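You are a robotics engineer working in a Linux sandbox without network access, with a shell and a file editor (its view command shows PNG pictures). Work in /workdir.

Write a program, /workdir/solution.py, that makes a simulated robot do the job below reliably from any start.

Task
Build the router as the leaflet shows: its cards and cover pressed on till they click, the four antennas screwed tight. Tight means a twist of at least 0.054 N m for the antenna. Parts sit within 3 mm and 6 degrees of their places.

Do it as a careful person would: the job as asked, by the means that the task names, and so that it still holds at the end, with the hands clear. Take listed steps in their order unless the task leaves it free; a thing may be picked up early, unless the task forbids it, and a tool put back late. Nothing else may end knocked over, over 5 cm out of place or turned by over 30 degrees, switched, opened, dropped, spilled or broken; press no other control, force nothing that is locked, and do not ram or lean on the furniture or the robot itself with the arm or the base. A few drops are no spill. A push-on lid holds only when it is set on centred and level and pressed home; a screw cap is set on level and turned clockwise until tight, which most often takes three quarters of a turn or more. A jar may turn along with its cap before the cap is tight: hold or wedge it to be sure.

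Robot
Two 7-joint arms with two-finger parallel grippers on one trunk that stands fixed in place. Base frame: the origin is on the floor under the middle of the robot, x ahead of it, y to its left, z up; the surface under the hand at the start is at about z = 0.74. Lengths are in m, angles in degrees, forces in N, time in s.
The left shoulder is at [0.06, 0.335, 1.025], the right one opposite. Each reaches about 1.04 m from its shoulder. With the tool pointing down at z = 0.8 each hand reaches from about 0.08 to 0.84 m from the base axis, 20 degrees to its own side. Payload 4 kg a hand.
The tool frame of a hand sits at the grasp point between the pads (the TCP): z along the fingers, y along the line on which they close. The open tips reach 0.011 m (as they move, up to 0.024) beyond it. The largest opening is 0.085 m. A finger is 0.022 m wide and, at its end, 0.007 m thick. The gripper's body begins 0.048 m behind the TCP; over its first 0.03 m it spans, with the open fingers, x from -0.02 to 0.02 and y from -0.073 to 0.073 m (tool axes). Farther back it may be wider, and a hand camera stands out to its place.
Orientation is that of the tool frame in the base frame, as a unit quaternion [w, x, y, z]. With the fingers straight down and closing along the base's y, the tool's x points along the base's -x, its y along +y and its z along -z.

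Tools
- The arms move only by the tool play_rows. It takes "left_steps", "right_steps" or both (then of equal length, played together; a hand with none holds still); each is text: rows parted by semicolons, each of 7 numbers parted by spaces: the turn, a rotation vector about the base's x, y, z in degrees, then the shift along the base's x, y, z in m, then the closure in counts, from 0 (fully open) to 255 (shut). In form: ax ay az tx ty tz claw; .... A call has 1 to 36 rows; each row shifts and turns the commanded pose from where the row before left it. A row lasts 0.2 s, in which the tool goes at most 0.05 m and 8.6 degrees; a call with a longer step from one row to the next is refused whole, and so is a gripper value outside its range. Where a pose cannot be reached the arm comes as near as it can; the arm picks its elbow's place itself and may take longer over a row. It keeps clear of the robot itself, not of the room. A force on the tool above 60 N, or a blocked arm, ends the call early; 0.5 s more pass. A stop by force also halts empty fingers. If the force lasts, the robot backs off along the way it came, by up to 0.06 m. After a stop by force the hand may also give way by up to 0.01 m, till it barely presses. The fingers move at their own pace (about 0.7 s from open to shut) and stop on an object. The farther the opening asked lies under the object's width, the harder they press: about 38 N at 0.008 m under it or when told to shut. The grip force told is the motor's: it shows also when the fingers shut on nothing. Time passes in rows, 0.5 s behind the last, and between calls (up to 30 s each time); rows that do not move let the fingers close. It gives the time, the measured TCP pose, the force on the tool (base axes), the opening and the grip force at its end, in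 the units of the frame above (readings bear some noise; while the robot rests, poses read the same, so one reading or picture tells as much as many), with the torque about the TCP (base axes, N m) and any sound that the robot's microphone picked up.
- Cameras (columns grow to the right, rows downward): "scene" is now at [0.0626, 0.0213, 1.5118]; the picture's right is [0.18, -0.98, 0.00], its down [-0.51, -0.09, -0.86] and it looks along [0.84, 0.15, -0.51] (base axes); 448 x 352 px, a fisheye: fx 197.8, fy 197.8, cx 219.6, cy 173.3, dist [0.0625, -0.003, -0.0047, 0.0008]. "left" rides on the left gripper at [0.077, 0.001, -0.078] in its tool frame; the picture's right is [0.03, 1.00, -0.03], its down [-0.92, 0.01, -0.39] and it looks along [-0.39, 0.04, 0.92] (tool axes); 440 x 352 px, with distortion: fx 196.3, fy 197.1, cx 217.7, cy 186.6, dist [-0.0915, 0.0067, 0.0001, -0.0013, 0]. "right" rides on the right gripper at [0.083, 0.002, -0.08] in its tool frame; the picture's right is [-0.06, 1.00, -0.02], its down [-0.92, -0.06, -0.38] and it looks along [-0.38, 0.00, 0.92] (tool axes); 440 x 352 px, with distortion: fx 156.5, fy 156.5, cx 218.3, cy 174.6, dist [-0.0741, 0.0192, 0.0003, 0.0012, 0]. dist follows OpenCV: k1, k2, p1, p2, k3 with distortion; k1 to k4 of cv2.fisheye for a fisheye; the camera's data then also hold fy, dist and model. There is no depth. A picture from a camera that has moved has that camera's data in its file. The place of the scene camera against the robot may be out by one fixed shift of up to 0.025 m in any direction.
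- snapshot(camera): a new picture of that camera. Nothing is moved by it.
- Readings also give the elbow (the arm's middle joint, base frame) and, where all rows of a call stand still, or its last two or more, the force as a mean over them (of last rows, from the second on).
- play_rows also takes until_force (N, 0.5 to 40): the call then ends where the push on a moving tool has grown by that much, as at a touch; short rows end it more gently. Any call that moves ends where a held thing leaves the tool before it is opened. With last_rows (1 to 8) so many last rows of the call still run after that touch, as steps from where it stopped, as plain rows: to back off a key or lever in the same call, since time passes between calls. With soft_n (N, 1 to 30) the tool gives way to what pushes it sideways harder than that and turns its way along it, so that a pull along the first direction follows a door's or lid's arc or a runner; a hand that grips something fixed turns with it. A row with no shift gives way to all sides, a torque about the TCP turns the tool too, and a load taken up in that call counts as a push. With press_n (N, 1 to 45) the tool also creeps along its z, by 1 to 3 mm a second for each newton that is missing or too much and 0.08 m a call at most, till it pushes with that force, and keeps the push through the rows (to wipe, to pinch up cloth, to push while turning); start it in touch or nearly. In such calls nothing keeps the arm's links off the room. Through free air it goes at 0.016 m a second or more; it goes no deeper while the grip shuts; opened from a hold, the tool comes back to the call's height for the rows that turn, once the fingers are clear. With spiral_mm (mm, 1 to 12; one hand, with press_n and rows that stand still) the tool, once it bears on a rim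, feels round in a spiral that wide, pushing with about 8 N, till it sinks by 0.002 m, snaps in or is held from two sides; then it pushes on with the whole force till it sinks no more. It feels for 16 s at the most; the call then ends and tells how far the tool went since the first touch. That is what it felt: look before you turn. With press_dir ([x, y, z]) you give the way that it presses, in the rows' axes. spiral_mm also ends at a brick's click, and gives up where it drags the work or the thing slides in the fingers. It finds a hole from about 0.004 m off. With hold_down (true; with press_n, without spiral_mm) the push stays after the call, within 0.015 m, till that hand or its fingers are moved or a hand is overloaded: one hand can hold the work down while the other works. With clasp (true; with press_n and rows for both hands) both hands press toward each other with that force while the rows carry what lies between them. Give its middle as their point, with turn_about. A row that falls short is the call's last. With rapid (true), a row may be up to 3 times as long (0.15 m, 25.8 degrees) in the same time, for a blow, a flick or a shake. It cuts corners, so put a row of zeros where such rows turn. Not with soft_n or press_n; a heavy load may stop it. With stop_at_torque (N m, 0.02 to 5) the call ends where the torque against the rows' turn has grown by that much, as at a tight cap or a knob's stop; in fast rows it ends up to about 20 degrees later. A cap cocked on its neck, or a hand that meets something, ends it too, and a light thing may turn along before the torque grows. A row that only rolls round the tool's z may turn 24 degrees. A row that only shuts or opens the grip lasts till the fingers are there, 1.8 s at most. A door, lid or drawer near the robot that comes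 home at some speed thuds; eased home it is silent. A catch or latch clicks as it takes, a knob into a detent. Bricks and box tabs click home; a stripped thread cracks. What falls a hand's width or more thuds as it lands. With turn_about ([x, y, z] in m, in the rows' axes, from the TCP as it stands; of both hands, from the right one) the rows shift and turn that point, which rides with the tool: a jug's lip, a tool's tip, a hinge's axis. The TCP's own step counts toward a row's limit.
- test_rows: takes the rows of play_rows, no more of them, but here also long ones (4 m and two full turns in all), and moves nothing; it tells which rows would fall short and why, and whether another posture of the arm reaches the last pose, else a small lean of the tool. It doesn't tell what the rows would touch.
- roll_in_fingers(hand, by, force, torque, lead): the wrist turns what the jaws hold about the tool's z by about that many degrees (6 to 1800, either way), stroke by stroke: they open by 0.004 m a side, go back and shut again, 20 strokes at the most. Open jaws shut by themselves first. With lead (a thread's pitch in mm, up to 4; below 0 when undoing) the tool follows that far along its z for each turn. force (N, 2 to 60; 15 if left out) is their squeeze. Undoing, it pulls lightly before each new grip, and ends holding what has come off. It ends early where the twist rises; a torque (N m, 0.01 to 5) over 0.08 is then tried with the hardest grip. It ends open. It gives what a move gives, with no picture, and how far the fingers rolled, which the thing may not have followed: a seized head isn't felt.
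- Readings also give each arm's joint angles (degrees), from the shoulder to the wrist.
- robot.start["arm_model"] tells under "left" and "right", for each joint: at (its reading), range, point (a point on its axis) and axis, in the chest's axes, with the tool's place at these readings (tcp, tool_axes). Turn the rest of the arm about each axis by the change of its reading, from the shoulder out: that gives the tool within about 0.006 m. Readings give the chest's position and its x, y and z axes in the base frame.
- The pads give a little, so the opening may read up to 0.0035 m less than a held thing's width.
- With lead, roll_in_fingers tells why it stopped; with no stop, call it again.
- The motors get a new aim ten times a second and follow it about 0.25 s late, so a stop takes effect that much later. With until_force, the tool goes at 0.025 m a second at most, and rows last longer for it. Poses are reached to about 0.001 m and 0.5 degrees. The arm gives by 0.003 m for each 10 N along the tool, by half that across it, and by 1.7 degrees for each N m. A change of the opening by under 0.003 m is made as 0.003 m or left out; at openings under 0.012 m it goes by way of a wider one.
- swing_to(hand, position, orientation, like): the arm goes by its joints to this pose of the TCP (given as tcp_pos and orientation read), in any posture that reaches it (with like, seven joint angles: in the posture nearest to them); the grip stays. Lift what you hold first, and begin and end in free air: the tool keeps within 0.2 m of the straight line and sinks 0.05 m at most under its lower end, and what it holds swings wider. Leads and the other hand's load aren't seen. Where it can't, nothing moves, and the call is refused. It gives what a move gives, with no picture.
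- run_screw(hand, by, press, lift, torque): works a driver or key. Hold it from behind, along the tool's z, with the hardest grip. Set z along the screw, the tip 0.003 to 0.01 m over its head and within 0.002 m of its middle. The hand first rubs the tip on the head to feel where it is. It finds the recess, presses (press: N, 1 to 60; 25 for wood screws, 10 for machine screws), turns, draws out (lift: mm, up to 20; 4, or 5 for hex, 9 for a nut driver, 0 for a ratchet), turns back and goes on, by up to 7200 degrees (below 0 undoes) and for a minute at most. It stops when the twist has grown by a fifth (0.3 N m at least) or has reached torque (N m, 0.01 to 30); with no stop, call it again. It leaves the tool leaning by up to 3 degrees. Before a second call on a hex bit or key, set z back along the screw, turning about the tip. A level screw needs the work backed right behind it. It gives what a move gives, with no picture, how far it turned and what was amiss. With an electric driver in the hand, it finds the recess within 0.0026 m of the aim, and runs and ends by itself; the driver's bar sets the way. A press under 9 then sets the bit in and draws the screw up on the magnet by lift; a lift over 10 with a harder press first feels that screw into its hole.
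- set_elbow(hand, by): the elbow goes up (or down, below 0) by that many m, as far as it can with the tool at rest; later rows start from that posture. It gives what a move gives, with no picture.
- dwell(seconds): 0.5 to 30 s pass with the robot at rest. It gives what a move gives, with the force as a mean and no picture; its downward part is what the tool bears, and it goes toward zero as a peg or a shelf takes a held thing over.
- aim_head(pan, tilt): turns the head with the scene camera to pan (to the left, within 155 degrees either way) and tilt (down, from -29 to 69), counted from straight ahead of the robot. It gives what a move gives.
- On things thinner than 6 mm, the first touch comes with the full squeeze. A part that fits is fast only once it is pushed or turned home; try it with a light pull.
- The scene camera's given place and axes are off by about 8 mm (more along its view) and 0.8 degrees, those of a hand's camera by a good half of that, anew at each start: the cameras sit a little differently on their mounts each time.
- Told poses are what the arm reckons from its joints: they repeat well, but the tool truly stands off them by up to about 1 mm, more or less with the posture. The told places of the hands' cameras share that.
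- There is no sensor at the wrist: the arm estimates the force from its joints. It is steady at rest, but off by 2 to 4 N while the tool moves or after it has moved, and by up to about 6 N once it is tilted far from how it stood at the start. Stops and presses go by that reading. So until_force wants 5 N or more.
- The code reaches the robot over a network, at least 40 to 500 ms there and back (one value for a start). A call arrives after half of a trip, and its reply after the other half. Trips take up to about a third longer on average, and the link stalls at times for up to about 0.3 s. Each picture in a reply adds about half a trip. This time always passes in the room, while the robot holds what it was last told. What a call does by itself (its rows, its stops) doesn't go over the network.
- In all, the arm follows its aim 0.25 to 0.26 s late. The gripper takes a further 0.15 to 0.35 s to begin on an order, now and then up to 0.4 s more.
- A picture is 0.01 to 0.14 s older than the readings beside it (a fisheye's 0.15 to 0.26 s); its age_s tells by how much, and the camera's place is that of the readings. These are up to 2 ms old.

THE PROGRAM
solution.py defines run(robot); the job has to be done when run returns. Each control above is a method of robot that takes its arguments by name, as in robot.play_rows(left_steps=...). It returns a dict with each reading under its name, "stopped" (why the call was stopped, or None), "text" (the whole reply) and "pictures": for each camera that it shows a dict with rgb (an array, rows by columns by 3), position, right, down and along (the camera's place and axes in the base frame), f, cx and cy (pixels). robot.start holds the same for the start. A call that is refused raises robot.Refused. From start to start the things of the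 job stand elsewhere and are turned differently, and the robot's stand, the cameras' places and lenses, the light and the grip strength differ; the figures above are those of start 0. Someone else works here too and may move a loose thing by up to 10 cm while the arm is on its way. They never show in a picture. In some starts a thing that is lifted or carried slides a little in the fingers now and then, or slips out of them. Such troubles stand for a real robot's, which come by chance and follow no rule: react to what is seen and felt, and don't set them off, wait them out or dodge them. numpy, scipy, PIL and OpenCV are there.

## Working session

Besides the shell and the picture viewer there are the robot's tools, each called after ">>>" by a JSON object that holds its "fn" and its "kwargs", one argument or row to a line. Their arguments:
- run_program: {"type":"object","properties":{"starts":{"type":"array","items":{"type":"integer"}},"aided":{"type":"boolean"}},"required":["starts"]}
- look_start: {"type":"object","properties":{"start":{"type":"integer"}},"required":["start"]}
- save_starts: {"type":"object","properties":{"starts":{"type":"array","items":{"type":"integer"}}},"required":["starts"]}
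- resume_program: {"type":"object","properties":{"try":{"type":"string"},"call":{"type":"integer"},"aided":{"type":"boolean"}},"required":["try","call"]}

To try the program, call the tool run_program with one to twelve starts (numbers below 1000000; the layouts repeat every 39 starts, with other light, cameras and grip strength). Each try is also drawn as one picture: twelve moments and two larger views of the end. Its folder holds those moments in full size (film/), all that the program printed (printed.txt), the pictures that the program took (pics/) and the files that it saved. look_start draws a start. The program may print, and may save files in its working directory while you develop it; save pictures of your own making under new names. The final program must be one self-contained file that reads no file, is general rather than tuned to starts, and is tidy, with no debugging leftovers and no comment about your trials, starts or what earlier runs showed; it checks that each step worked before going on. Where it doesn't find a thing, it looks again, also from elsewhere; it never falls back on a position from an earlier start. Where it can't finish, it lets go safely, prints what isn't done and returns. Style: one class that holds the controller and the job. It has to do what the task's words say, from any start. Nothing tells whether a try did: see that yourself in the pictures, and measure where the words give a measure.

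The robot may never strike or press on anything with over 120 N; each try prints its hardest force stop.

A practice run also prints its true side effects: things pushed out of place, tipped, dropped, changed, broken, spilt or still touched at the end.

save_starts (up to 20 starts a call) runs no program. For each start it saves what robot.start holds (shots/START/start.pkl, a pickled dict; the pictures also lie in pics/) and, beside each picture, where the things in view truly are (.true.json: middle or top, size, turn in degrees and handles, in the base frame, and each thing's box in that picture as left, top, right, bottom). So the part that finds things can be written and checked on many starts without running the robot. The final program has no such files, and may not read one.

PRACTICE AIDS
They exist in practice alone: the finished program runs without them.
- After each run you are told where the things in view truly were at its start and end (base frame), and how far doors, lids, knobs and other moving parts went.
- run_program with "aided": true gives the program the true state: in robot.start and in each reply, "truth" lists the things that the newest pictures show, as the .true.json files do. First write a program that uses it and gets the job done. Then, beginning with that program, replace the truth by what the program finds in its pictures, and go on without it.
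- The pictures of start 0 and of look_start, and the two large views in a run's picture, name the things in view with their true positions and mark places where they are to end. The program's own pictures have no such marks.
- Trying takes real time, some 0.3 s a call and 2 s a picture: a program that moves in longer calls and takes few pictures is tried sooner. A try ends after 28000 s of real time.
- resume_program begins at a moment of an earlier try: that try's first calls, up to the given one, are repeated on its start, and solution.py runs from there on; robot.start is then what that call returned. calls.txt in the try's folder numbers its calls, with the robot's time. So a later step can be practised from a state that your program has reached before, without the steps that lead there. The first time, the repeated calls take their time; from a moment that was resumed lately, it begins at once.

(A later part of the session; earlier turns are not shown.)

```bash
cd /workdir && sed -n 283,462p src/e_class.py
```

```text
        """The pose, flat on the table, on the mat or in its seat, that a part seen in about this pose would have."""
        middle = self.middle(part, pose)
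        floor = self.mat[2, 3] - 8 * self.scale * (not self.over(MAT, middle))
        floor = self.seat(part)[2, 3] if self.near_seat(part, pose, 8) else floor
        return frame((*middle[:2], floor)) @ grounded(pose, part.sort.size * self.scale)

    def trust(self, part, pose):
        """What a sighting is worth: less inside something else, where the leaflet may stand, or where it misled before."""
        middle = self.middle(part, pose)
        core = frame(middle) @ block((-1, 1), (-1, 1), (0, 1))
        fixed = [other.pose @ self.zoom @ other.sort.blocks for other in self.parts if other.done and other is not part]
        sunk = sum(gaps(core, theirs) < -1 for theirs in (np.concatenate([*fixed, self.mat @ self.zoom @ [TABLE, MAT]]), self.obstacles(part)))
        ghosts = sum(norm(middle - spot) < 15 for spot in part.ghosts)
        return self.over(TABLE, middle) * 0.7 ** sunk * 0.85 ** ghosts * 0.9 ** (gaps(core, self.mat @ LEAFLET) < -10)

    def refine(self, part, guess, views):
        """The pose near a guess that matches the views best, after how much they resemble the part there.

        Outside its seat a part is taken to lie flat, unless the views speak clearly against it or something is in the way.
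        """
        sort, sights, seated = part.sort, self.sights(part, guess, views), self.near_seat(part, guess, 8)
        hazes = (1.1, 0.5) if seated or part.name == "cover" else (2.2, 1.1, 0.5)
        loose = fit(sort.shape, guess, self.scale, sights, (8, 8, 6, *sort.sway), hazes).pose
        found = [(resemblance(sort.shape, loose, self.scale, sights), loose, 0.03)]
        for seed in (loose, guess):
            flat = self.resting(part, seed)
            upright = np.abs(flat[2, :3]).round()
            spread = np.r_[3 * (1 - upright), np.minimum(3 * upright, sort.sway)] + FIXED
            flat = fit(sort.shape, flat, self.scale, sights, spread, hazes[-2:]).pose
            agrees = norm(self.top(part, loose) - self.top(part, flat), axis=1).max() < 1.7 and tilt(flat) < 45
            free = not seated and gaps(raised(flat, 2) @ self.zoom @ sort.blocks, self.obstacles(part)).min() > -1
            found.append((resemblance(sort.shape, flat, self.scale, sights), flat, 0.13 * (agrees or free)))
            if agrees and found[-1][0] > 0.7:
                break
        score, pose, _ = max(found, key=lambda item: item[0] + item[2])
        return score * self.trust(part, pose), pose

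    def examine(self, part, guess, views):
        """Refines a guess. An antenna that lies is also tried end for end."""
        found = [self.refine(part, guess, views)]
        if part.name == "antenna" and tilt(guess) > 60:
            found.append(self.refine(part, found[0][1] @ frame(UP * part.sort.size[2] * self.scale) @ DOWN, views))
        return max(found, key=lambda item: item[0])

    def leads(self, part, point, views, faces):
        """Rough poses, with their scores, at which views of a point may show the part on one of so many faces."""
        plane, lyings, found = frame((*point[:2], self.mat[2, 3])), FACES[:faces], []
        if part.name == "antenna" and faces == 1:
            return spot_rods(views[1:], self.scale, plane, [0])
        if part.name == "antenna":
            lyings, found = FACES[1:2], spot_rods(views, self.scale, plane, range(0, 80, 7))
        known = [other.pose @ self.zoom @ other.sort.box for other in self.others(part)] * (faces == 1 and not part.tries)
        clear = views[0].clear & 1 - shadow(views[0], known)
        for lying, level in itertools.product(lyings, (0, 18) if part.tries else (0,)):
            found += scan(views[0], clear, part.sort, self.scale, raised(plane, level), 140 + part.sort.size.max() / 3, lying)
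        return [(score - 0.15 * (norm((self.middle(part, pose) - point)[:2]) / 170) ** 2, pose) for score, pose in found]

    def pick_out(self, part, looks, faces):
        """The best sighting of a part, as (score, pose), in sets of views given with their points."""
        def vacant(pose):
            return all(norm((self.middle(part, pose) - self.middle(twin))[:2]) > 12
                       for twin in self.others(part) if twin.name == part.name)

        leads = [(*lead, views) for point, views in looks for lead in self.leads(part, point, views, faces) if vacant(lead[1])]
        tried, found = [], [(0, None)]
        for _, guess, views in sorted(leads, key=lambda lead: -lead[0] * self.trust(part, lead[1]) ** 0.3):
            if len(tried) < 3 + 2 * faces and all(norm(step_between(guess, other)) > 15 for other in tried):
                tried.append(guess)
                score, pose = self.examine(part, guess, views)
                found.append((score * vacant(pose), pose))
        return max(found, key=lambda item: item[0])

    def find(self, parts, spots):
        """Looks for parts at some spots of the bench, and for those that aren't there all over it."""
        tall, distance = parts[0].name == "antenna", 225 + 0.45 * parts[-1].sort.size.max()
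        areas = [spots] + [[spot] for spot in sorted(SPOTS, key=lambda spot: math.dist(spot, spots[0]))]
        for fair, area in itertools.product((0.47, 0.3), areas):
            points = carry(self.mat, [(*spot, 70 * tall) for spot in area])
            looks = [(point, self.look_round(point, distance, TALL_SIDES if tall else SIDES[:2])) for point in points]
            for (faces, good), part in itertools.product(((1, 0.7), (1, fair), (4, fair)), parts):
                if part.pose is None:
                    score, pose = self.pick_out(part, looks, faces)
                    part.pose = pose if score > good else None
            parts = [part for part in parts if part.pose is None]
            if not parts:
                return
        raise RuntimeError(f"the {parts[0].name} is nowhere to be seen")

    def locate(self, part):
        """Measures a part's pose from close by, searching for it if it isn't where it was. Gives the views."""
        for _ in range(8):
            point, tall = self.middle(part), part.name == "antenna"
            views = self.look_round(point, 130 + 0.7 * part.sort.size.max(), TALL_SIDES if tall else SIDES)
            score, pose = self.examine(part, part.pose, views)
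            if score < (0.55 if self.near_seat(part, pose, 8) else 0.66):
                score, pose = max((score + 0.02, pose), self.pick_out(part, [(point, views)], 4), key=lambda item: item[0])
            if score < 0.53 * 0.8 ** min(len(part.ghosts), 3):
                part.ghosts.append(point)
                part.pose = None
                self.find([part], [carry(inv(self.mat), point)[:2]])
                continue
            part.pose = pose
            if norm(self.middle(part) - point) < 30:
                self.check_neighbours(part, views)
                return views
        raise RuntimeError(f"the {part.name} can't be made out")

    def check_neighbours(self, part, views):
        """Notes where the loose parts around a part are now, in case they have been moved."""
        for other in self.neighbours(part, 100):
            seen = [resemblance(other.sort.shape, other.pose, self.scale, [sight]) for sight in self.sights(other, other.pose, views)]
            if 0 < max(seen) < 0.4:
                score, pose = self.pick_out(other, [(self.middle(part), views)], 1)
                other.pose = pose if score > 0.6 else other.pose

    def check_base(self, part, views):
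        """Measures anew what a part is to sit on, since that has some play. Each view may move it by 1 mm at most."""
        base = self.named(part.sort.base)[0]
        spread = (1, 1, FIXED, FIXED, FIXED, 0.4)
        seen = fit(base.sort.shape, base.pose, self.scale, self.sights(base, base.pose, views), spread, (1.1, 0.5)).pose
        step = twist(inv(base.pose) @ seen)
        step /= max(norm(step / spread) / len(views), 1)
        base.pose = base.pose @ frame(step[:3], step[3:])

    def find_shell(self):
        sort = self.shell.sort
        for point in np.array([(620, 0, 745), (560, -250, 745), (560, 220, 745), (420, 0, 745), (780, -100, 745)]):
            view = self.look(point, 415)
            view.white = np.float32(np.percentile(view.rgb[view.clear > 0], 95, axis=0))
            sights, found = [(view, view.clear)], [(0, None)]
            for (_, guess), turn in itertools.product(scan(view, view.clear, sort, self.scale, frame(point), 300)[:2], (0, 180)):
                view.white = self.shell_colour(view, guess)
                pose = fit(sort.shape, guess @ spin(turn), self.scale, sights, (10, 10, 20, FIXED, FIXED, 5), (3, 1.5, 0.5)).pose
                found.append((resemblance(sort.shape, pose, self.scale, sights), pose))
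            score, pose = max(found, key=lambda item: item[0])
            if score > 0.45:
                self.mat = self.shell.pose = pose
                return
        raise RuntimeError("the router's shell is nowhere to be seen")

    @staticmethod
    def shell_colour(view, pose):
        return np.float32(np.percentile(plan_view(view, raised(pose, DECK), 100, 60, 4, view.clear)[0], 75, axis=(0, 1)))

    def calibrate(self, hand, spread):
        """Views the shell from all round, to learn its pose and size and how the hand's camera really sits."""
        self.use(hand)
        arm, shell = self.arm, self.shell
        sides = ((280, 0, 0, 0), (230, 10, 0, 90), (220, 10, -35, 30), (200, 30, 0, 0), (220, 10, 35, -30),
                 (230, 10, 0, -90), (160, -15, 0, 0))
        views = [self.look(carry(shell.pose, UP * 20), *side) for side in sides]
        found = fit(shell.sort.shape, shell.pose, self.scale, [(view, view.clear) for view in views], spread,
                    (5, 3, 1.5, 0.5), (5, 5, 8, 0.6, 0.6, 0.6))
        self.mat = shell.pose = found.pose
        self.scale, arm.mount = found.scale, found.shifted
        for view in views:
            view.camera = view.told @ arm.mount
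        whites = [self.shell_colour(view, shell.pose) for view in views[:-1]]
        arm.white = whites[0]
        arm.whiter = np.median([white / self.mat_colour(view) for white, view in zip(whites, views)], axis=0)

    # ------------------------------------------------------------ planning

    def holds(self, part, pose, options):
        """For each grip and hand, the best way to hold a part that lies in a pose; with endless cost if there is none."""
        rooms = np.array([2, 3.5, 5.5, 8, 11])
        obstacles = self.obstacles(part)
        obstacles = obstacles[gaps(obstacles, pose @ self.zoom @ part.sort.box, 250.0) < 250]
        likes, found = self.likes(part, pose), []
        for grip in options:
            best = {hand: Record(cost=math.inf) for hand in HANDS}
            for like, tool in zip(likes, likes @ grip.tool):
                postures = {hand: self.posture(hand, tool) for hand in HANDS if tool[2, 2] < 0.05 and abs(tool[2, 1]) < 0.6}
                hands = [hand for hand, joints in postures.items() if joints and self.posture(hand, raised(tool, 50))]
                if not hands:
                    continue
                boxes = tool @ np.array([gripper(min(round(grip.width + 2 * room, 1), WIDE)) for room in rooms])
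                spare = np.minimum.accumulate(gaps(boxes, obstacles, 1.0).min(1)) + 0.2
                misses = sum(norm((tool - missed)[:3, 3]) < 15 and abs(tool[:, 1] @ missed[:, 1]) > 0.9 for missed in part.misses)
                room = rooms[max((spare > 0).sum() - 2 * misses, 1) - 1]
```

```bash
cd /workdir && cat src/a_geo.py src/b_shapes.py
```

```text
"""Builds the router that the leaflet shows. Lengths are in mm, angles in degrees, forces in N."""
import contextlib
import functools
import itertools
import math
from types import SimpleNamespace as Record

import cv2
import numpy as np
from numpy.linalg import inv, norm
from scipy.sparse import csr_matrix
from scipy.spatial.transform import Rotation


# ---------------------------------------------------------------- geometry

def frame(shift=(0, 0, 0), turn=(0, 0, 0)):
    """A pose as a 4 x 4 matrix, from a position and a rotation vector."""
    pose = np.eye(4)
    pose[:3, :3] = cv2.Rodrigues(np.radians(np.array(turn, float)))[0]
    pose[:3, 3] = shift
    return pose


def spin(angle):
    return frame(turn=(0, 0, angle))


def nod(angle):
    return frame(turn=(0, angle, 0))


def raised(pose, height):
    return frame((0, 0, height)) @ pose


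def placed(pose, position):
    return frame(position - pose[:3, 3]) @ pose


def twist(pose):
    """Position and rotation vector of a pose, as six numbers."""
    return np.r_[pose[:3, 3], Rotation.from_matrix(pose[:3, :3]).as_rotvec(degrees=True)]


def step_between(start, end):
    """Shift and turn from one pose to another, in the base's axes."""
    return np.r_[end[:3, 3] - start[:3, 3], twist(end @ inv(start))[3:]]


def carry(pose, points):
    return np.asarray(points, float) @ pose[:3, :3].T + pose[:3, 3]


def heading(vector):
    return math.degrees(math.atan2(vector[1], vector[0]))


def tilt(pose):
    return math.degrees(math.acos(np.clip(pose[2, 2], -1, 1)))


def bend(start, end):
    """The shortest rotation that takes one unit vector to another, as a rotation vector."""
    axis = np.cross(start, end)
    return axis / (norm(axis) + 1e-12) * math.degrees(math.atan2(norm(axis), np.dot(start, end)))


def grounded(pose, size):
    """The pose of a part of some size that is turned about so and rests on a face, with its middle over the origin."""
    axis = np.abs(pose[2, :3]).argmax()
    pose = frame(turn=bend(pose[:3, axis] * np.sign(pose[2, axis]), UP)) @ pose
    return placed(pose, (size[axis] * UP - size[2] * pose[:3, 2]) / 2)


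def rising(tool):
    """The steepest way up along which a hand's pads slide past what is between them."""
    way = UP - tool[:3, 1] * tool[2, 1]
    return way / norm(way)


def awkwardness(tool):
    """The cost of a hand's lean: forward is easiest, and backward, with the camera low, hardest."""
    lean = heading((-tool[2, 2], tool[2, 0]))
    return (lean / (20 if lean > 0 else 12)) ** 2 + 10 * tool[2, 1] ** 2


def fingertip(opening):
    """How far the fingertips reach beyond the TCP."""
    return math.sqrt(57.15 ** 2 - (opening / 2 - 5.1) ** 2) - 33


HANDS = {"right": -1, "left": 1}
UP = np.array([0.0, 0.0, 1.0])
DOWN = nod(180)
WIDE = 85.0
CUBE = np.array(list(itertools.product((-1, 1), repeat=3)))


def block(*spans):
    """A box from its spans in x, y and z, as the matrix that takes the cube of +-1 to it."""
    box = np.diag([*np.ptp(spans, axis=1) / 2, 1])
    box[:3, 3] = np.mean(spans, axis=1)
    return box


def extent(box):
    """A box's middle, and half of its spans in x, y and z."""
    return box[:3, 3], np.abs(box[:3, :3]).sum(1)


def gaps(ours, theirs, enough=15.0):
    """How far each of our boxes stays from the nearest of theirs, up to `enough`; below 0 where they overlap."""
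    nearest = np.full(ours.shape[:-2], float(enough))
    ours, theirs = ours.reshape(-1, 4, 4)[:, :3], theirs.reshape(-1, 4, 4)[:, :3]
    extents = np.abs(ours[:, None, :, :3]).sum(3) + np.abs(theirs[..., :3]).sum(2)
    one, other = np.nonzero((np.abs(ours[:, None, :, 3] - theirs[..., 3]) - extents).max(2) < enough)
    halves = np.concatenate([ours[one, :, :3], theirs[other, :, :3]], axis=2)
    edges = halves.swapaxes(1, 2)
    axes = np.concatenate([edges, np.cross(edges[:, :3, None], edges[:, None, 3:]).reshape(-1, 9, 3)], axis=1) + 1e-9
    axes /= norm(axes, axis=2, keepdims=True)
    apart = np.abs(axes @ (ours[one] - theirs[other])[..., 3:])[..., 0] - np.abs(axes @ halves).sum(2)
    np.minimum.at(nearest.reshape(-1), one, apart.max(1))
    return nearest


def beyond(box, points):
    """For each of a box's six faces, whether all the points lie outside it, or nearly."""
    half = norm(box[:3, :3], axis=0)
    local = carry(inv(box), points) * half
    return np.r_[local.min(0), -local.max(0)] > np.tile(half, 2) - 4.5


def may_hide(box, other, eye):
    """Whether a box may stand between an eye and another box."""
    return not ((beyond(other, carry(box, CUBE)) & ~beyond(other, [eye])).any()
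                or beyond(box, [*carry(other, CUBE), eye]).any())


@functools.cache
def gripper(opening):
    """The hand as boxes in the tool's frame: pads, their slanting backs, knuckles, body, wrist and camera."""
    tip = frame((0, opening / 2, fingertip(opening)))
    finger = [block((-11, 11), (0, 7.3), (-38, 0)), frame((0, 7.3, 0), (24, 0, 0)) @ block((-9, 9), (-7, 0), (-44, 0)),
              block((-14, 14), (-1, 25), (-62, -40))]
    return np.array([np.diag([1, side, 1, 1]) @ tip @ box for box in finger for side in (-1, 1)]
                    + [block((-20, 20), (-74, 74), (-80, tip[2, 3] - 59)),
                       block((-42, 42), (-45, 45), (-330, -78)), block((40, 102), (-23, 23), (-108, -70))])


# ---------------------------------------------------------------- shapes

def oblong(width, depth, x=0, y=0):
    return np.array([[-width, -depth], [width, -depth], [width, depth], [-width, depth]]) / 2 + (x, y)


def circle(width, x=0, y=0):
    angles = np.radians(np.arange(0, 360, 30))
    return np.c_[np.cos(angles), np.sin(angles)] * width * 0.51 + (x, y)


def notched(width, depth, notch, x=0, y=0):
    ring = oblong(width, depth, x, y)
    return np.r_[ring[:2], ring[2] - [(0, notch), (notch, notch), (notch, 0)], ring[3:]]


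def solid(*layers):
    """A drawable shape from upright prisms: (foot, top, the top's patch, the walls' patch, outlines).

    A patch is an area of one colour, named by that colour; walls that face different ways are patches of their own.
    """
    faces = []
    for foot, top, lid, wall, rings in layers:
        for ring in rings if wall else ():
            for a, b in zip(ring, np.roll(ring, -1, 0)):
                normal = np.array([b[1] - a[1], a[0] - b[0], 0]) / norm(b - a)
                way = round(heading(normal) / 90) % 4 if len(ring) < 12 else 0
                faces.append(([np.array([[*a, foot], [*b, foot], [*b, top], [*a, top]])], normal, f"{wall} {way}"))
        if wall and foot == layers[0][0]:
            faces.append(([np.c_[ring, np.zeros(len(ring))] for ring in rings], -UP, f"{wall} under"))
        if lid:
            faces.append(([np.c_[ring, np.full(len(ring), top)] for ring in rings], UP, lid))
    outlines, normals, patches = zip(*faces)
    names = list(dict.fromkeys(("ground",) + patches))
    counter = itertools.count()
    rings = [[np.array([next(counter) for _ in ring]) for ring in face] for face in outlines]
    middles = np.array([face[0].mean(0) for face in outlines])
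    normals, patch = np.array(normals), np.array([names.index(name) for name in patches])
    facing = [normals[patch == k].mean(0) * ("shaded" not in name) for k, name in enumerate(names) if k]
    return Record(points=np.vstack(sum(outlines, [])), rings=rings, first=[face[0][0] for face in rings],
                  normal=normals, middle=middles, level=(middles * normals).sum(1), names=names, patch=patch,
                  heights=np.array([face[0][[0, -1], 2] for face in outlines]), facing=np.array([UP, *facing]))


def painted(height, *patterns):
    return [(height, height, patch, None, rings) for patch, *rings in patterns]


def card_shape(colour, length):
    return solid((0, 3, colour + " base", colour, [oblong(30, length)]),
                 (3, 9, "white", "steel", [oblong(29.4, length - 0.6)]),
                 *painted(9, (colour, oblong(23.4, length - 8.6)), ("white stripe", oblong(18.5, length / 5 - 0.2))))


def sink_shape(colour, width, height, fins):
    return solid((0, 3.5, colour + " shaded", colour + " base", [oblong(width, width)]),
                 (3.5, height, colour, colour, [oblong(1.4, width - 0.3, x) for x in np.linspace(-1, 1, fins) * (width / 2 - 0.7)]))


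def board_shape():
    pads, rims = [], []
    for patch, (width, depth, x, y) in SOCKETS.items():
        pads.append((patch, oblong(width + 1.1, depth + 1.1, x, y)))
        rims += [oblong(width + 4.1, depth + 4.1, x, y), pads[-1][1][::-1]]
    can = [oblong(21.7, 29.7, -14, -21)]
    return solid((0, 2, "green", "green", [notched(181, 102, 12)]), *painted(2.3, *pads),
                 (2.3, 5.4, "black", "black", rims), (2.3, 5.4, None, "steel", can), (5.4, 16, "white", "steel", can))


def shell_shape():
    outline = oblong(248, 158.6)
    pockets = [notched(183, 104.3, 12, *BAY), oblong(38.5, 69.3, *BATTERY_POCKET), oblong(57.5, 11.4, *GUIDE_SLOT)]
    corner = np.array([(0, 0), (0, -17.5), (6.5, -17.5), (6.5, 6.5), (-17.5, 6.5), (-17.5, 0)]) + (125.5, 80.5)
    clamps = [(corner * (x, y))[::x * y] for x in (-1, 1) for y in (-1, 1)]
    return solid((0, 11.5, "black", "black", clamps), (0, 11.5, None, "white", [outline]),
                 (11.5, DECK, None, "white", [outline]),
                 *painted(FLOOR, ("white floor", *pockets[:2]), ("steel slot", pockets[2])),
                 (FLOOR, DECK, None, "white pocket", [ring[::-1] for ring in pockets]),
                 *painted(DECK, ("white", outline, *pockets)),
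                 (DECK, LIP, "white lip", "white lip", [oblong(242, 128, 0, -12.2), oblong(238, 124, 0, -12.2)[::-1]]),
                 (DECK, 25.2, "yellow", "yellow", [circle(5, *stud) for stud in STUDS]))


def shell_blocks():
    decks = [((-124, 124), (47, 80)), ((-124, 124), (-80, -57.3)), ((-124, -115.8), (-80, 80)), ((67.2, 124), (-80, 80))]
    lips = [((-121, 121), (y, y + 2)) for y in (-76.2, 49.8)] + [((x, x + 2), (-76, 52)) for x in (-121, 119)]
    clamps = [((108 * x, 132 * x), (63 * y, 87 * y), (0, 11.5)) for x in (-1, 1) for y in (-1, 1)]
    return [((-124, 124), (-80, 80), (0, FLOOR)), ((-96, 96), (65, 70.5), (DECK, 25.2)), *clamps,
            *[(*deck, (0, DECK)) for deck in decks], *[(*lip, (DECK, LIP)) for lip in lips]]


def kind(shape, size, base, seats, depth, lows, repeat=180, blocks=None, fixing=None, sway=(12, 12, 8)):
    """A kind of part. Its `seats` lie in the frame of its `base`, `depth` under their rims, and it looks the same
    every `repeat` degrees. The fingers take it by the last of its `blocks`, down to one of `lows` above its foot.
    `fixing` is how it is made fast, and `sway` how far it may be turned about its axes from a first guess."""
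    whole = (-size[0] / 2, size[0] / 2), (-size[1] / 2, size[1] / 2), (0, size[2])
    return Record(shape=shape, size=np.array(size, float), box=block(*whole), base=base, seats=seats, depth=depth, lows=lows,
                  repeat=repeat, blocks=np.array([block(*spans) for spans in blocks or [whole]]), fixing=fixing, sway=sway)


def socketed(shape, height, patches, lows, **options):
    return kind(shape, (*SOCKETS[patches[0]][:2], height), "main board",
                [(*SOCKETS[patch][2:], 2) for patch in patches], 3.4, lows, **options)


def pinch(tip, width, cost):
    """A grip, from a frame between the fingertips whose z points to the wrist."""
    return Record(tool=tip @ DOWN @ frame(-UP * fingertip(width)), width=width, cost=cost + width / 24)


def grips(sort, scale):
    """Ways to hold a kind of part from above, as poses of the tool in its frame."""
    found = []
    for turn, lean, low, aside in itertools.product(range(0, sort.repeat, 90), range(-30, 51, 10), sort.lows, (0, -0.45, 0.45)):
        middle, half = extent(spin(-turn) @ sort.blocks[-1] * scale)
        sine, cosine = nod(lean)[[0, 2], 2]
        if not aside or aside * lean >= 0 and half[0] > 9:
            tip = middle[0] + aside * min(half[0], 24) - 12 * sine * cosine, middle[1], low * scale + 11 * abs(sine)
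            found.append(pinch(spin(turn) @ frame(tip) @ nod(lean), 2 * half[1], (low - sort.lows[0]) / 2 + 8 * abs(aside)))
    return found


def corner_grips(sort, scale):
    """Ways to hold a kind of part from all round, to turn it over."""
    found = []
    sides = [spin(turn) for turn in range(0, sort.repeat, 90)] + [frame(turn=(turn, 0, 0)) for turn in (-90, 90)]
    for side, box, lean, bite in itertools.product(sides, sort.blocks, range(0, 360, 15), (8, 4)):
        middle, half = extent(inv(side) @ box * scale)
        way = nod(lean)[:3, 2].round(6)
        if half[1] < 36:
            tip = middle + np.sign(way) * np.maximum(1.5 + 11 * np.abs(way[::-1]) - half, half - bite)
            found.append(pinch(side @ frame(tip) @ nod(lean), 2 * half[1], 8 - bite / 2))
    return [grip for grip in found if gaps(grip.tool @ gripper(grip.width + 4), np.diag([scale] * 3 + [1]) @ sort.blocks).min() > 0]


FIXED = 0.01
FLOOR, DECK, LIP = 9.8, 17.8, 23.0
BAY, BATTERY_POCKET, GUIDE_SLOT = (-24.3, -5.1), (95.3, -5.9), (-24.3, -66.8)
STUDS = [(x, 67.7) for x in (93, 31, -31, -93)]
SOCKETS = {"blue": (30, 42, -63.8, 25.9), "red": (30, 36, -17.8, 25.9), "yellow": (30, 30, 28.1, 25.9),
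           "steel back": (22, 22, 70.1, 18.9), "steel front": (22, 22, 26.1, -26), "steel wide": (36, 36, -61.9, -26),
           "grey": (30, 30, 69.1, -27)}
VENTS = [oblong(2.2, 32, x, y) for x in np.linspace(-109.1, 109.1, 32) for y in (-36, 36)]
KINDS = {
    "shell": kind(shell_shape(), (250, 160, LIP), None, [], 0, [], repeat=360, blocks=shell_blocks()),
    "main board": kind(board_shape(), (181, 102, 16), "shell", [(*BAY, FLOOR + 0.5)], 7.5, [7], repeat=360,
                       blocks=[((-90.5, 90.5), (-51, 51), (0, 5.4)), ((-25, -3), (-36, -6), (2, 16))]),
    "battery": kind(solid((2.5, 17, "purple edge", "purple", [oblong(35.8, 66.4)]),
                          *painted(19.2, ("purple", oblong(31, 61.5)), ("white", oblong(22.2, 40.2)), ("black", oblong(22.2, 6)))),
                    (37, 68, 19), "shell", [(*BATTERY_POCKET, FLOOR)], 8, [9.5, 13.7], fixing="push"),
    "blue card": socketed(card_shape("blue", 42), 9, ["blue"], [4.2], fixing="click"),
    "red card": socketed(card_shape("red", 36), 9, ["red"], [4.2], fixing="click"),
    "yellow card": socketed(card_shape("yellow", 30), 9, ["yellow"], [4.2], fixing="click"),
    "copper heat sink": socketed(sink_shape("copper", 36, 18, 9), 18, ["steel wide"], [9, 12]),
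    "fan": socketed(solid((0, 12.1, "grey", "black", [oblong(29.4, 29.4)]), *painted(12.1, ("grey blades", circle(25))),
                          *painted(12.6, ("steel", circle(11.5)))), 12, ["grey"], [5, 6.8], repeat=90),
    "light guide": kind(solid((0, 20, "cream", "cream", [oblong(55.8, 8.8)]),
                              *painted(20, ("lime", *[circle(4, x) for x in range(-22, 23, 11)]))),
                        (56, 9, 20), "shell", [(*GUIDE_SLOT, FLOOR + 2)], 6, [9, 12.5], fixing="push", sway=(0.3, 12, 8)),
    "small heat sink": socketed(sink_shape("steel", 22, 15, 6), 15, ["steel back", "steel front"], [7.5, 9.5]),
    "cover": kind(solid((0.5, 18.6, "grey", "grey", [oblong(247.5, 133)]), *painted(18.6, ("black", *VENTS)),
                        (18.6, 31, "grey handle", "grey handle", [oblong(124.5, 20.5)])),
                  (250, 136, 31), "shell", [(0, -12.2, DECK)], 5, [21], fixing="click",
                  blocks=[((-125, 125), (-68, 68), (0, 19)), ((-62, 62), (-10.3, 10.3), (19, 31))]),
    "antenna": kind(solid(*[(foot, top, "black 0", "black", [circle(width)])
                            for foot, top, width in ((0, 24, 12.9), (24, 136, 11.2), (136, 138.3, 9.5), (138.3, 140, 6))]),
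                    (13, 13, 140), "shell", [(*stud, DECK + 3) for stud in STUDS], 5, [116], repeat=15,
                    fixing="screw", sway=(3, 3, FIXED),
                    blocks=[((-6.5, 6.5), (-6.5, 6.5), (0, 105)), ((-6, 6), (-6, 6), (105, 140))]),
}
TABLE, MAT = block((-620, 620), (-280, 450), (-60, -8)), block((-440, 440), (-208, 132), (-60, 0))
RAILS = [block((x - 4, x + 4), (-176, -107), (0, 10)) for x in (232, 341)]
HOLDER = block((-10, 10), (-10, 10), (0, 14))
LEAFLET = frame((0, 125, 0), (55, 0, 0)) @ block((-330, 330), (0, 320), (-200, 0))
UNSEEN = block((-560, -150), (-210, 170), (0, 145))
SPOTS = list(itertools.product(range(-510, 511, 170), (-130, 100)))
FACES = [np.eye(4), nod(90), frame(turn=(90, 0, 0)), DOWN]
COLOURS = {"ground": (0, 0, 0), "white": (1, 1, 1.03), "steel": (0.85, 0.85, 0.88), "grey": (0.33, 0.32, 0.34),
           "black": (0.17, 0.17, 0.18), "cream": (1.02, 1.02, 0.92), "lime": (0.45, 0.8, 0.45), "green": (0.25, 0.52, 0.28),
           "blue": (0.22, 0.5, 0.95), "red": (0.95, 0.2, 0.17), "yellow": (1.05, 0.88, 0.25), "purple": (0.5, 0.37, 0.72),
           "copper": (0.85, 0.43, 0.17)}
```

```bash
cd /workdir && cat src/c_fit.py src/d_search.py; cat mk.sh; cat dev_log.py | head -150
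```

```text
# ---------------------------------------------------------------- matching shapes to pictures

def camera_pose(picture):
    pose = frame(np.array(picture["position"]) * 1000)
    pose[:3, :3] = Rotation.from_matrix(np.c_[picture["right"], picture["down"], picture["along"]]).as_matrix()
    return pose


def straighten(picture):
    """A picture without its lens distortion; `told` is where the robot believes the camera to be."""
    height, width = picture["rgb"].shape[:2]
    focal, middle = picture["f"], np.array([width / 2 + 30, height / 2 + 24])
    lens = np.array([[focal, 0, picture["cx"]], [0, picture.get("fy", focal), picture["cy"]], [0, 0, 1]])
    pinhole = np.array([[focal, 0, middle[0]], [0, focal, middle[1]], [0, 0, 1]])
    u, v = cv2.initUndistortRectifyMap(lens, np.array(picture.get("dist", [0] * 5), float), None, pinhole,
                                       (width + 60, height + 48), cv2.CV_32FC1)
    rgb = cv2.remap(picture["rgb"].astype(np.float32), u, v, cv2.INTER_CUBIC, borderMode=cv2.BORDER_REPLICATE)
    clear = ((u > 1) & (v > 1) & (u < width - 2) & (v < height - 2)).astype(np.uint8)
    told = camera_pose(picture)
    return Record(rgb=rgb, clear=clear, focal=focal, middle=middle, told=told, camera=told)


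def project(view, points):
    seen = carry(inv(view.camera), points)
    return seen[..., :2] / np.maximum(seen[..., 2:], 5) * view.focal + view.middle


def plan_view(view, plane, half_width, half_depth, pitch, clear):
    """A view redrawn as a map of a plane (columns along its x, rows along its y), and where the map is valid."""
    x, y = np.meshgrid(np.arange(-half_width, half_width + pitch / 2, pitch),
                       np.arange(-half_depth, half_depth + pitch / 2, pitch))
    pixels = project(view, carry(plane, np.dstack([x, y, 0 * x]))).astype(np.float32)
    return (cv2.remap(view.rgb, pixels, None, cv2.INTER_CUBIC, borderMode=cv2.BORDER_REPLICATE),
            cv2.remap(clear, pixels, None, cv2.INTER_NEAREST))


def shadow(view, blocks):
    """The pixels of a view that these blocks cover."""
    covered = np.zeros_like(view.clear)
    for box in blocks:
        corners = carry(box, CUBE)
        if carry(inv(view.camera), corners)[:, 2].max() > 5:
            cv2.fillConvexPoly(covered, cv2.convexHull(np.round(project(view, corners)).astype(np.int32)), 1)
    return covered


def blur(image, width):
    if width < 0.05:
        return image
    return cv2.GaussianBlur(image, (0, 0), width, borderType=cv2.BORDER_REPLICATE).reshape(image.shape)


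def render(shape, seen, scale, view, softness):
    """Draws a shape whose pose in the camera's frame is `seen`: each patch's share in each pixel."""
    points = carry(seen, shape.points * scale)
    depth = np.maximum(points[:, 2], 5)
    pixels = points[:, :2] / depth[:, None] * view.focal + view.middle
    margin = int(4 * softness + 5)
    low = np.maximum(pixels.min(0).astype(int) - margin, 0)
    high = np.minimum(pixels.max(0).astype(int) + margin + 1, view.clear.shape[::-1])
    width, height = map(int, high - low)
    if min(width, height) < 12 or depth.max() < 20:
        return None
    fine = 4 if width * height < 20000 else 3
    corners = np.round(((pixels - low + 0.5) * fine - 0.5) * 16).astype(np.int32)
    eye = inv(seen)[:3, 3] / scale
    facing = np.flatnonzero(shape.normal @ eye > shape.level)
    below = np.abs(shape.heights[facing] - eye[2]).mean(1).round(3)
    away = norm(shape.middle[facing] - eye, axis=1) * (shape.normal[facing, 2] == 0)
    order = facing[np.lexsort((facing, -away, -below))]
    rank = np.zeros((height * fine, width * fine), np.uint8)
    for number, face in enumerate(order, 1):
        cv2.fillPoly(rank, [corners[ring] for ring in shape.rings[face]], number, cv2.LINE_8, 4)
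    patches, codes = np.unique(np.r_[0, shape.patch[order]], return_inverse=True)
    code = cv2.LUT(rank, np.resize(codes, 256).astype(np.uint8))
    share = np.stack([blur(cv2.resize(cv2.compare(code, k, cv2.CMP_EQ), (width, height), interpolation=cv2.INTER_AREA)
                           .astype(np.float32) / 255, softness) for k in range(len(patches))])
    return Record(window=np.s_[low[1]:high[1], low[0]:high[0]], fine=fine, depth=depth, order=order, rank=rank,
                  patches=patches, code=code, share=share, focal=view.focal * fine,
                  middle=(view.middle - low + 0.5) * fine - 0.5)


def colour_in(share, rgb, usable, softness):
    """The colour of each patch that best explains a picture, and its gentle changes from place to place."""
    weights, flat = (share * usable).reshape(len(share), -1), rgb.reshape(-1, 3)
    area = weights.sum(1)
    mean = (weights @ flat + 1e-3 * flat.mean(0)) / (area[:, None] + 1e-3)
    ridge = 0.02 * area + 0.3
    tones = np.linalg.solve(weights @ weights.T + np.diag(ridge), weights @ flat + ridge[:, None] * mean)
    tones = np.clip(tones, 0, 270).astype(np.float32)
    rest = np.dstack([rgb - np.tensordot(share, tones, (0, 0)), np.ones_like(usable)])
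    shades = np.empty(share.shape + (3,), np.float32)
    shades[:] = tones[:, None, None]
    for k, patch in enumerate(share):
        power, reach, floor = (16, 1.0, 0.003) if k == 0 else (4, 1.6, 0.03)
        pure = cv2.pow(patch * (patch > 0.1), power) * usable
        if pure.sum() > 15:
            local = cv2.resize(rest * pure[..., None], None, fx=1 / 3, fy=1 / 3, interpolation=cv2.INTER_AREA)
            local = blur(local, (1 + softness) / 2 * reach)
            shades[k] += cv2.resize(local[..., :3] / (local[..., 3:] + floor), usable.shape[::-1])
    return tones, area, shades


def edge_rates(shape, seen, scale, drawn, shades):
    """How a drawing's colours change with the shape's shift, turn and size; last, how much edge a pixel holds."""
    code, fine = drawn.code, drawn.fine
    upright, level = np.argwhere(code[:, 1:] != code[:, :-1]), np.argwhere(code[1:] != code[:-1])
    here, there = np.r_[upright, level], np.r_[upright + (0, 1), level + (1, 0)]
    row, column = (here // fine).T
    jump = shades[code[tuple(here.T)], row, column] - shades[code[tuple(there.T)], row, column]
    face = drawn.order[np.maximum(drawn.rank[tuple(here.T)], drawn.rank[tuple(there.T)]).astype(int) - 1]
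    ray = np.c_[((here + there)[:, ::-1] / 2 - drawn.middle) / drawn.focal, np.ones(len(here))]
    normal = shape.normal[face] @ seen[:3, :3].T
    depth = (shape.level[face] * scale + normal @ seen[:3, 3]) / np.minimum((normal * ray).sum(1), -1e-4)
    depth = np.clip(depth, np.minimum.reduceat(drawn.depth, shape.first)[face],
                    np.maximum.reduceat(drawn.depth, shape.first)[face])
    spot = carry(inv(seen), ray * depth[:, None])
    across = (there - here)[:, ::-1]
    push = (np.c_[across, -(across * ray[:, :2]).sum(1)] * (drawn.focal / fine ** 2 / depth)[:, None]) @ seen[:3, :3]
    rate = np.c_[push, np.radians(np.cross(spot, push)), (spot * push).sum(1) / 100]
    rates = np.c_[(jump[:, :, None] * rate[:, None]).reshape(-1, 21), np.full(len(here), 1 / fine)]
    height, width = drawn.share.shape[1:]
    gather = csr_matrix((np.ones(len(here), np.float32), (row * width + column, np.arange(len(here)))),
                        (width * height, len(here)))
    return (gather @ rates.astype(np.float32)).reshape(height, width, 22)


def compare(view, clear, shape, seen, scale, haze):
    """Sets a drawing of the shape against a view: what is left unexplained, and the way to a better pose."""
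    softness = math.hypot(0.6, haze)
    drawn = render(shape, seen, scale, view, softness)
    if drawn is None:
        return None
    rgb = blur(view.rgb[drawn.window], haze)
    usable = (blur(clear[drawn.window].astype(np.float32), softness) > 0.97).astype(np.float32)
    if (usable * (1 - drawn.share[0])).sum() < 20:
        return None
    tones, area, shades = colour_in(drawn.share, rgb, usable, softness)
    rest = rgb - np.einsum("kyx,kyxc->yxc", drawn.share, shades)
    rates = blur(edge_rates(shape, seen, scale, drawn, shades), softness)
    near = (rates[..., 21] > 0.01) & (usable > 0)
    if near.sum() < 20:
        return None
    slopes = rates[near][:, :21].reshape(-1, 7)
    error = blur((rest * rest).sum(2), 0.8)[near]
    noise = np.median(error) + 6
    weighted = slopes * np.repeat(1 / (noise + error / 6) / 4 / (1 + softness ** 2), 3)[:, None]
    return Record(firmness=(weighted.T @ slopes).astype(float), pull=(weighted.T @ rest[near].ravel()).astype(float),
                  drawn=drawn, tones=tones, area=area, rgb=rgb, rest=rest, usable=usable, shades=shades, edges=rates[..., 21])


def fit(shape, pose, scale, sights, spread, hazes, camera_spread=(1e-4,) * 6, guess=None):
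    """Moves a shape till its drawings match the views; `sights` pairs each view with its usable pixels.

    `spread` says how far the pose (in its own axes) and the scale (percent) may be off, `camera_spread`
    the same for the camera on its bracket. The pictures are blurred by each of `hazes` in turn.
    """
    first_pose, first_scale, shifted = pose, scale, np.eye(4)
    pose = pose if guess is None else guess
    prior = 1 / np.r_[spread, [1e-4] * (7 - len(spread)), camera_spread] ** 2
    wobble = np.r_[[0.1] * 3, [0.03] * 3, 0.1] ** 2
    for haze in hazes:
        for _ in range(6):
            firmness = np.diag(prior)
            pull = -prior * np.r_[twist(inv(first_pose) @ pose), 100 * math.log(scale / first_scale), twist(shifted)]
            matches = []
            for view, clear in sights:
                eye = inv(pose) @ view.camera @ shifted
                match = compare(view, clear, shape, inv(eye), scale, haze)
                if match:
                    link = np.eye(7, 13)
                    link[:3, 7:10] = link[3:6, 10:] = -eye[:3, :3]
                    link[:3, 10:] = -np.radians(np.cross(eye[:3, 3], eye[:3, :3].T).T)
                    eased = link.T @ inv(np.eye(7) + match.firmness * wobble)
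                    firmness += eased @ match.firmness @ link
                    pull += eased @ match.pull
                    matches.append(match)
            step = np.linalg.solve(firmness, pull) * 1.2
            pose, shifted = pose @ frame(step[:3], step[3:6]), shifted @ frame(step[7:10], step[10:])
            scale *= math.exp(step[6] / 100)
            if np.abs(step).max() < 0.05 + 0.15 * haze:
                break
    return Record(pose=pose, scale=scale, shifted=shifted, matches=matches, doubt=np.sqrt(np.diag(inv(firmness))))


# ---------------------------------------------------------------- searching pictures

def palette(shape, pose):
    """The colour of each patch of a shape in a pose: what faces up is brightest."""
    light = 0.55 + 0.45 * np.maximum(shape.facing @ pose[2, :3], 0)
    return np.float32([COLOURS[name.split()[0]] for name in shape.names] * light[:, None])


def sketch(shape, pose, scale, pitch, reach):
    """A shape as seen from far above: its colours and how much of each pixel it covers."""
    side = 2 * reach + 1
    above = Record(focal=1e4 / pitch, middle=np.array([reach, reach]), clear=np.ones((side, side)))
    drawn = render(shape, inv(frame((0, 0, 1e4), (180, 0, 0))) @ pose, scale, above, 0.7)
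    colours, cover = np.zeros((side, side, 3), np.float32), np.zeros((side, side), np.float32)
    cover[drawn.window] = 1 - drawn.share[0]
    colours[drawn.window] = np.tensordot(drawn.share, palette(shape, pose)[drawn.patches], (0, 0))
    return (colours / (cover[..., None] + 1e-3))[::-1].copy(), cover[::-1].copy()


def edge_ways(picture):
    """Per pixel the way that an edge runs there (as a doubled angle), much the same for faint and strong edges."""
    slope = (cv2.Scharr(picture, -1, 1, 0) + 1j * cv2.Scharr(picture, -1, 0, 1)) / 32
    way = (slope ** 2).sum(2) / (blur((np.abs(slope) ** 2).sum(2), 1.0) + 0.06 ** 2)
    return blur(np.dstack([way.real, way.imag]), 0.7)


def tints(picture):
    """Per pixel a vector whose direction tells the hue and, more loosely, the brightness."""
    grey = np.maximum(picture.mean(-1, keepdims=True), 0) + 0.1
    return np.concatenate([(picture + 0.1) / grey - 1, 0.3 * np.log(grey / 0.7), np.full_like(grey, 0.2)], axis=-1)


def likeness(features, pattern, weights):
    """The cosine between a weighted pattern and a map of features, for each place of the pattern's middle."""
    def slide(image, kernel):
        return cv2.filter2D(image, -1, kernel, borderType=cv2.BORDER_REPLICATE)

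    common = sum(slide(features[..., k], pattern[..., k] * weights) for k in range(pattern.shape[2]))
    own = ((pattern ** 2).sum(2) * weights).sum()
    return np.maximum(common, 0) / np.sqrt(own * np.maximum(slide((features ** 2).sum(2), weights), 0.3 * own))


def peaks(score, floor, apart, most):
    """The (row, column) of the highest places of a map, some way apart."""
    score, found = score.copy(), []
    while len(found) < most and score.max() > floor:
        row, column = np.unravel_index(score.argmax(), score.shape)
        found.append((row, column))
        cv2.circle(score, (int(column), int(row)), int(apart), -1, -1)
    return found


def scan(view, clear, sort, scale, plane, half, lying=np.eye(4)):
    """Likely poses, with their scores, of a kind of part that lies on a plane within `half` of its origin."""
    size = np.abs(lying[:3, :3]) @ sort.size * scale
    lying = grounded(lying, sort.size * scale)
    top = plane @ frame(UP * min(size[2], 18))
    pitch = max(size[:2].max() / 60, (view.camera[2, 3] - top[2, 3]) / view.focal)
    half = round(half / pitch) * pitch
    picture, valid = plan_view(view, top, half, half, pitch, clear)
    edges, hues = edge_ways(picture / view.white) * valid[..., None], tints(picture / view.white)
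    turns = np.arange(0, 360 if tilt(lying) > 1 else sort.repeat, 10 if size[:2].max() < 100 else 5)
    reach = int(norm(size[:2]) / 2 / pitch) + 6
    scores = np.empty((len(turns), *valid.shape))
    for score, turn in zip(scores, turns):
        colours, cover = sketch(sort.shape, spin(turn) @ lying, scale, pitch, reach)
        outlined = edge_ways(np.dstack([(colours - 0.5) * cover[..., None], 0.4 * cover]))
        score[:] = likeness(edges, outlined, cv2.dilate(cover, np.ones((5, 5)))) * likeness(hues, tints(colours), cover ** 4)
    best = scores.max(0) * (blur(valid.astype(np.float32), size[:2].min() / pitch / 3) > 0.8)
    return [(best[row, column], plane @ frame((column * pitch - half, row * pitch - half, 0))
             @ spin(turns[scores[:, row, column].argmax()]) @ lying)
            for row, column in peaks(best, 0.1, size[:2].max() / pitch * 0.7, 6)]


def spot_rods(views, scale, plane, leans):
    """Likely poses, with their scores, of antennas that stand or lean on a plane: they are thin and dark in every view."""
    pitch, half = 2.5, 80
    cells = np.stack(np.mgrid[:58, -half:half, -half:half][::-1], axis=-1) * pitch
    votes = np.ones(cells.shape[:3], np.float32)
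    for view in views:
        green = blur(view.rgb[..., 1] / view.white[1], 0.7)
        side = 2 * round(view.focal / 11) + 1
        around = cv2.morphologyEx(green, cv2.MORPH_CLOSE, np.ones((side, side)))
        dark = np.where(view.clear, np.clip((1 - green / (around + 0.01)) * 2.2, 0, 1) * (green < 0.42), 0.4)
        pixels = np.float32(project(view, carry(plane, cells.reshape(-1, 2 * half, 3))))
        votes *= cv2.remap(np.float32(dark), pixels, None, cv2.INTER_LINEAR, borderValue=0.4).reshape(votes.shape)
    poses = [spin(turn) @ frame(np.multiply((-70, 0, 6), nod(lean)[0, 2] * scale)) @ nod(lean)
             for lean in leans for turn in np.linspace(0, 360, lean // 2 + 2)[1:]]
    lines = [np.rint(carry(pose, np.linspace(12 * UP, 134 * UP, 12) * scale) / pitch).astype(int) for pose in poses]
    scores = np.array([blur(np.mean([np.roll(votes[z], (-y, -x), (0, 1)) for x, y, z in line], axis=0), 0.8) for line in lines])
    best, which = scores.max(0), scores.argmax(0)
    return [(best[spot], plane @ frame(cells[0][spot]) @ poses[which[spot]]) for spot in peaks(best, 0.1, 6 + max(leans) / 8, 8)]


def resemblance(shape, pose, scale, sights):
    """How much the views look like the shape in this pose, by edges (most of all inner ones) and by hues: from 0 to 1."""
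    def cosine(seen, drawn, weights, floor):
        common, found, due = (((a * b).sum(2) * weights).sum() for a, b in ((seen, drawn), (seen, seen), (drawn, drawn)))
        return max(common, 1e-6) / math.sqrt(max(found, floor * due) * due + 1e-9)

    total = 0
    for view, clear in sights:
        match = compare(view, clear, shape, inv(view.camera) @ pose, scale, 0.5)
        if match:
            cover = 1 - match.drawn.share[0]
            seen = match.rgb / view.white
            drawn = np.tensordot(match.drawn.share, palette(shape, pose)[match.drawn.patches], (0, 0))
            drawn += (1 - cover[..., None]) * match.shades[0] / view.white
            weights = (cover > 0.1) + 2 * cv2.erode(np.float32(cover > 0.9), np.ones((7, 7)))
            total += (cosine(edge_ways(seen), edge_ways(drawn), match.usable * weights, 1)
                      * cosine(tints(blur(seen, 1.3)), tints(blur(drawn, 1.3)), match.usable * cover ** 4, 0))
    return total / len(sights)
#!/bin/bash
# mk.sh [extra python line or file]
cd /workdir; cat src/*.py dev_log.py > solution.py
if [ -f "$1" ]; then cat "$1" >> solution.py; else echo "$1" >> solution.py; fi
python -c "import solution"; python chk.py

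# ======== dev only
import pickle, time, os, traceback
np.set_printoptions(suppress=True, linewidth=250, precision=2)
TN={'shell':'router shell','main board':'main board','blue card':'blue radio card','red card':'red radio card','yellow card':'yellow radio card','small heat sink':'small heat sink','copper heat sink':'copper heat sink','fan':'cooling fan','light guide':'light guide','battery':'backup battery','cover':'router cover','antenna':'antenna'}
class Spy:
    def __init__(s, robot):
        s.r=robot; s.start=robot.start; s.Refused=robot.Refused; s.n=0; s.np=0; s.truth=[]; s.t=0
        s.out=open('moves.txt','w',buffering=1); s.pics=open('pics.pkl','wb'); s.b=None; s.t0=time.time()
    def say(s,*a): print('[%d p%d t%.0f]'%(s.n,s.np,s.t),*a,file=s.out)
    def __getattr__(s,name):
        def f(**k):
            r=getattr(s.r,name)(**k); s.n+=1; s.t=r.get('time_s',s.t); b=s.b
            if name=='snapshot':
                s.truth=r.get('truth') or []
                pickle.dump(dict(cam=k['camera'],tag=str(s.np),pic=r['pictures'][k['camera']],truth=s.truth,state={k:v for k,v in b.now.items() if k not in('pictures','truth','arm_model')},world=s.world()),s.pics); s.pics.flush(); s.np+=1
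            else:
                h=b.hand; opt={a:v for a,v in k.items() if 'steps' not in a and name!='swing_to'}
                ex={a:v for a,v in r.items() if not a.startswith(('left_','right_','chest','head','time_s','text','pictures','truth','stopped')) and 'joints allow' not in a}
                if opt or ex or r['stopped'] or name=='swing_to': s.say('   ',name[:5],h[0],opt,(r['stopped'] or '')[:90],ex,'F',r[h+'_ft_force'],'M',r[h+'_moment'],np.round(np.array(r[h+'_tcp_pos'])*1000,1),'w',r[h+'_gripper_width'],r[h+'_grip_force'])
            return r
        return f
    def world(s): return {k:v for k,v in vars(s.b).items() if k not in('robot','now')}
def terr(b,part,pose):
    T=[t for t in b.robot.truth if t['name']==TN[part.name]]
    if pose is None or not T: return ''
    c=carry(pose,UP*part.sort.size[2]*b.scale/2); t=min(T,key=lambda t:norm(np.array(t['centre'])*1000-c))
    return 'err %s yaw %.1f tilt %.1f/%s'%((c-np.array(t['centre'])*1000).round(1),math.remainder(heading(pose[:,0])-t['yaw'],min(part.sort.repeat,90)),tilt(pose),t.get('tilt'))
def wrap(name,show):
    f=getattr(RouterBuilder,name,None)
    if f is None: return
    def g(b,*a,**k):
        pre=(b.load.part.pose if name=='check_load' else b.named(a[0].sort.base)[0].pose if name=='check_base' else None)
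        r=f(b,*a,**k)
        try: b.robot.say(name,*show(b,r,pre,*a))
        except Exception: b.robot.say(name,'logfail',traceback.format_exc()[-200:])
        return r
    setattr(RouterBuilder,name,g)
def hshow(h): return '%s cost %.1f w %.0f open %.0f lean %.0f'%(h.hand,h.cost,h.grip.width,h.opening,(180-tilt(h.pose@h.grip.tool))*np.sign((h.pose@h.grip.tool)[2,0]+1e-3))
wrap('refine',lambda b,r,pre,p,g,v:(p.name,'%.2f'%r[0],len(v),r[1][:3,3].round(),terr(b,p,r[1])))
wrap('pick_out',lambda b,r,pre,p,*a:(p.name,'%.2f'%r[0]))
wrap('calibrate',lambda b,r,pre,h,*a:(h,round(b.scale,4),twist(b.arm.mount),terr(b,b.shell,b.shell.pose)))
wrap('sits',lambda b,r,pre,p:(p.name,r,(inv(b.seat(p))@p.pose)[:3,3],round(tilt(p.pose),1),round(math.remainder(heading((inv(b.seat(p))@p.pose)[:,0]),p.sort.repeat),1)))
wrap('plan',lambda b,r,pre,p:(p.name,*((hshow(r.first),'->',hshow(r.last),'cramped'*int(r.cramped),r.seating) if r.cost<1e9 else ())))
wrap('height',lambda b,r,pre,p:('0 gone',) if r is None else (round((r-b.shell.pose[2,3])/b.scale,2),[t['yaw'] for t in b.robot.truth if t['name']=='antenna' and norm(np.array(t['centre'][:2])*1000-p.pose[:2,3])<9],terr(b,p,placed(p.pose,[*p.pose[:2,3],r]))))
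wrap('lower',lambda b,r,pre,*a:(r,))
wrap('check_load',lambda b,r,pre,*a:(twist(inv(pre@b.load.tool)@b.pose()),r,'pre',terr(b,b.load.part,pre),'post',terr(b,b.load.part,b.load.part.pose)))
wrap('check_base',lambda b,r,pre,p,v:(twist(inv(pre)@b.named(p.sort.base)[0].pose)[[0,1,5]],terr(b,b.named(p.sort.base)[0],b.named(p.sort.base)[0].pose)))
wrap('line_up',lambda b,r,pre,g,*a:(step_between(g,b.pose()),))
wrap('feel',lambda b,r,pre,g,*a:(step_between(g,b.pose()),))
wrap('take',lambda b,r,pre,p,*a:(p.name,r,round(b.width(),1),np.round(b.now[b.hand+'_joint angles'])))
wrap('press',lambda b,r,pre,p:(p.name,r))
wrap('screw',lambda b,r,pre,p:(p.name,r))
wrap('strokes',lambda b,r,pre,p:(r[0],len(r[1]),round(180-tilt(r[1][0]))))
_inst=RouterBuilder.install
def _install(b,part):
    s=b.robot; s.say('=== install',part.name,'wall %.0f'%(time.time()-s.t0))
    pickle.dump(s.world(),open('state_%d.pkl'%s.n,'wb'))
    if part.name in STOP_AT: raise RuntimeError('dev stop')
    if not GO_ON: return _inst(b,part)
    try: _inst(b,part)
    except Exception:
        s.say('FAILED',traceback.format_exc()[-500:]); print(part.name,'FAILED',traceback.format_exc()[-70:].strip()); part.done=True
        if b.load: b.let_go(60,40)
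RouterBuilder.install=_install
def resume(robot,fn):
    s=Spy(robot); b=s.b=RouterBuilder.__new__(RouterBuilder); vars(b).update(pickle.loads(fn) if isinstance(fn,bytes) else pickle.load(open(fn,'rb'))); b.robot=s
    for p in b.parts: p.sort=KINDS[p.name]; vars(p).setdefault('misses',[])
    b.shell.done=True; vars(b).setdefault('holders',[])
    b.now=robot.dwell(seconds=0.5)
    return b
def run(robot):
    s=Spy(robot); s.b=RouterBuilder(s)
    try: s.b.build()
    except Exception: s.say('CRASH',traceback.format_exc()); print(traceback.format_exc()[-150:])
    print('wall %.0f sim %.0f pics %d'%(time.time()-s.t0,s.t,s.np))
STOP_AT=(); GO_ON=False
DROP=0; DROP_ONLY=None; EARLY=0.7; SKIP=()
_take=RouterBuilder.take
def _take2(b,part,hold,views):
    rng=np.random.default_rng(int(b.robot.t*1000)); b.fall=None
    if not hasattr(part,'dropped') and (not DROP_ONLY or part.name in DROP_ONLY):
        part.dropped=rng.random()<DROP
        if part.dropped: b.fall=int(rng.integers(0,5) if rng.random()<EARLY else rng.integers(5,9))
    return _take(b,part,hold,views)
RouterBuilder.take=_take2
_play=RouterBuilder.play
def _play2(b,poses,**k):
    if b.load and getattr(b,'fall',None) is not None:
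        if b.fall<len(poses) and not k:
            n,b.fall=b.fall,None; orig=b.robot.r.play_rows; spy=b.robot; f=spy.__getattr__('play_rows'); op=min(b.load.width+12,85)
            def g(**kw):
                key=b.hand+'_steps'; rows=kw[key].split(';')
                kw[key]=';'.join(r if i<n else r.rsplit(' ',1)[0]+' %d'%round(255*(1-op/85)) for i,r in enumerate(rows[:n+3])); del spy.play_rows
                return f(**kw)
            spy.play_rows=g; _play(b,poses[:n+3]); P=b.load.part.pose; b.set_fingers(op); b.shift(UP*40); b.set_fingers(0); spy.say('DROP',n,len(poses)); return False
        b.fall-=len(poses)
    return _play(b,poses,**k)
RouterBuilder.play=_play2
_ia=RouterBuilder.install_all
RouterBuilder.install_all=lambda b,name: None if name in SKIP else _ia(b,name)
_ci=RouterBuilder.check_inside
RouterBuilder.check_inside=lambda b: None if SKIP else _ci(b)
```

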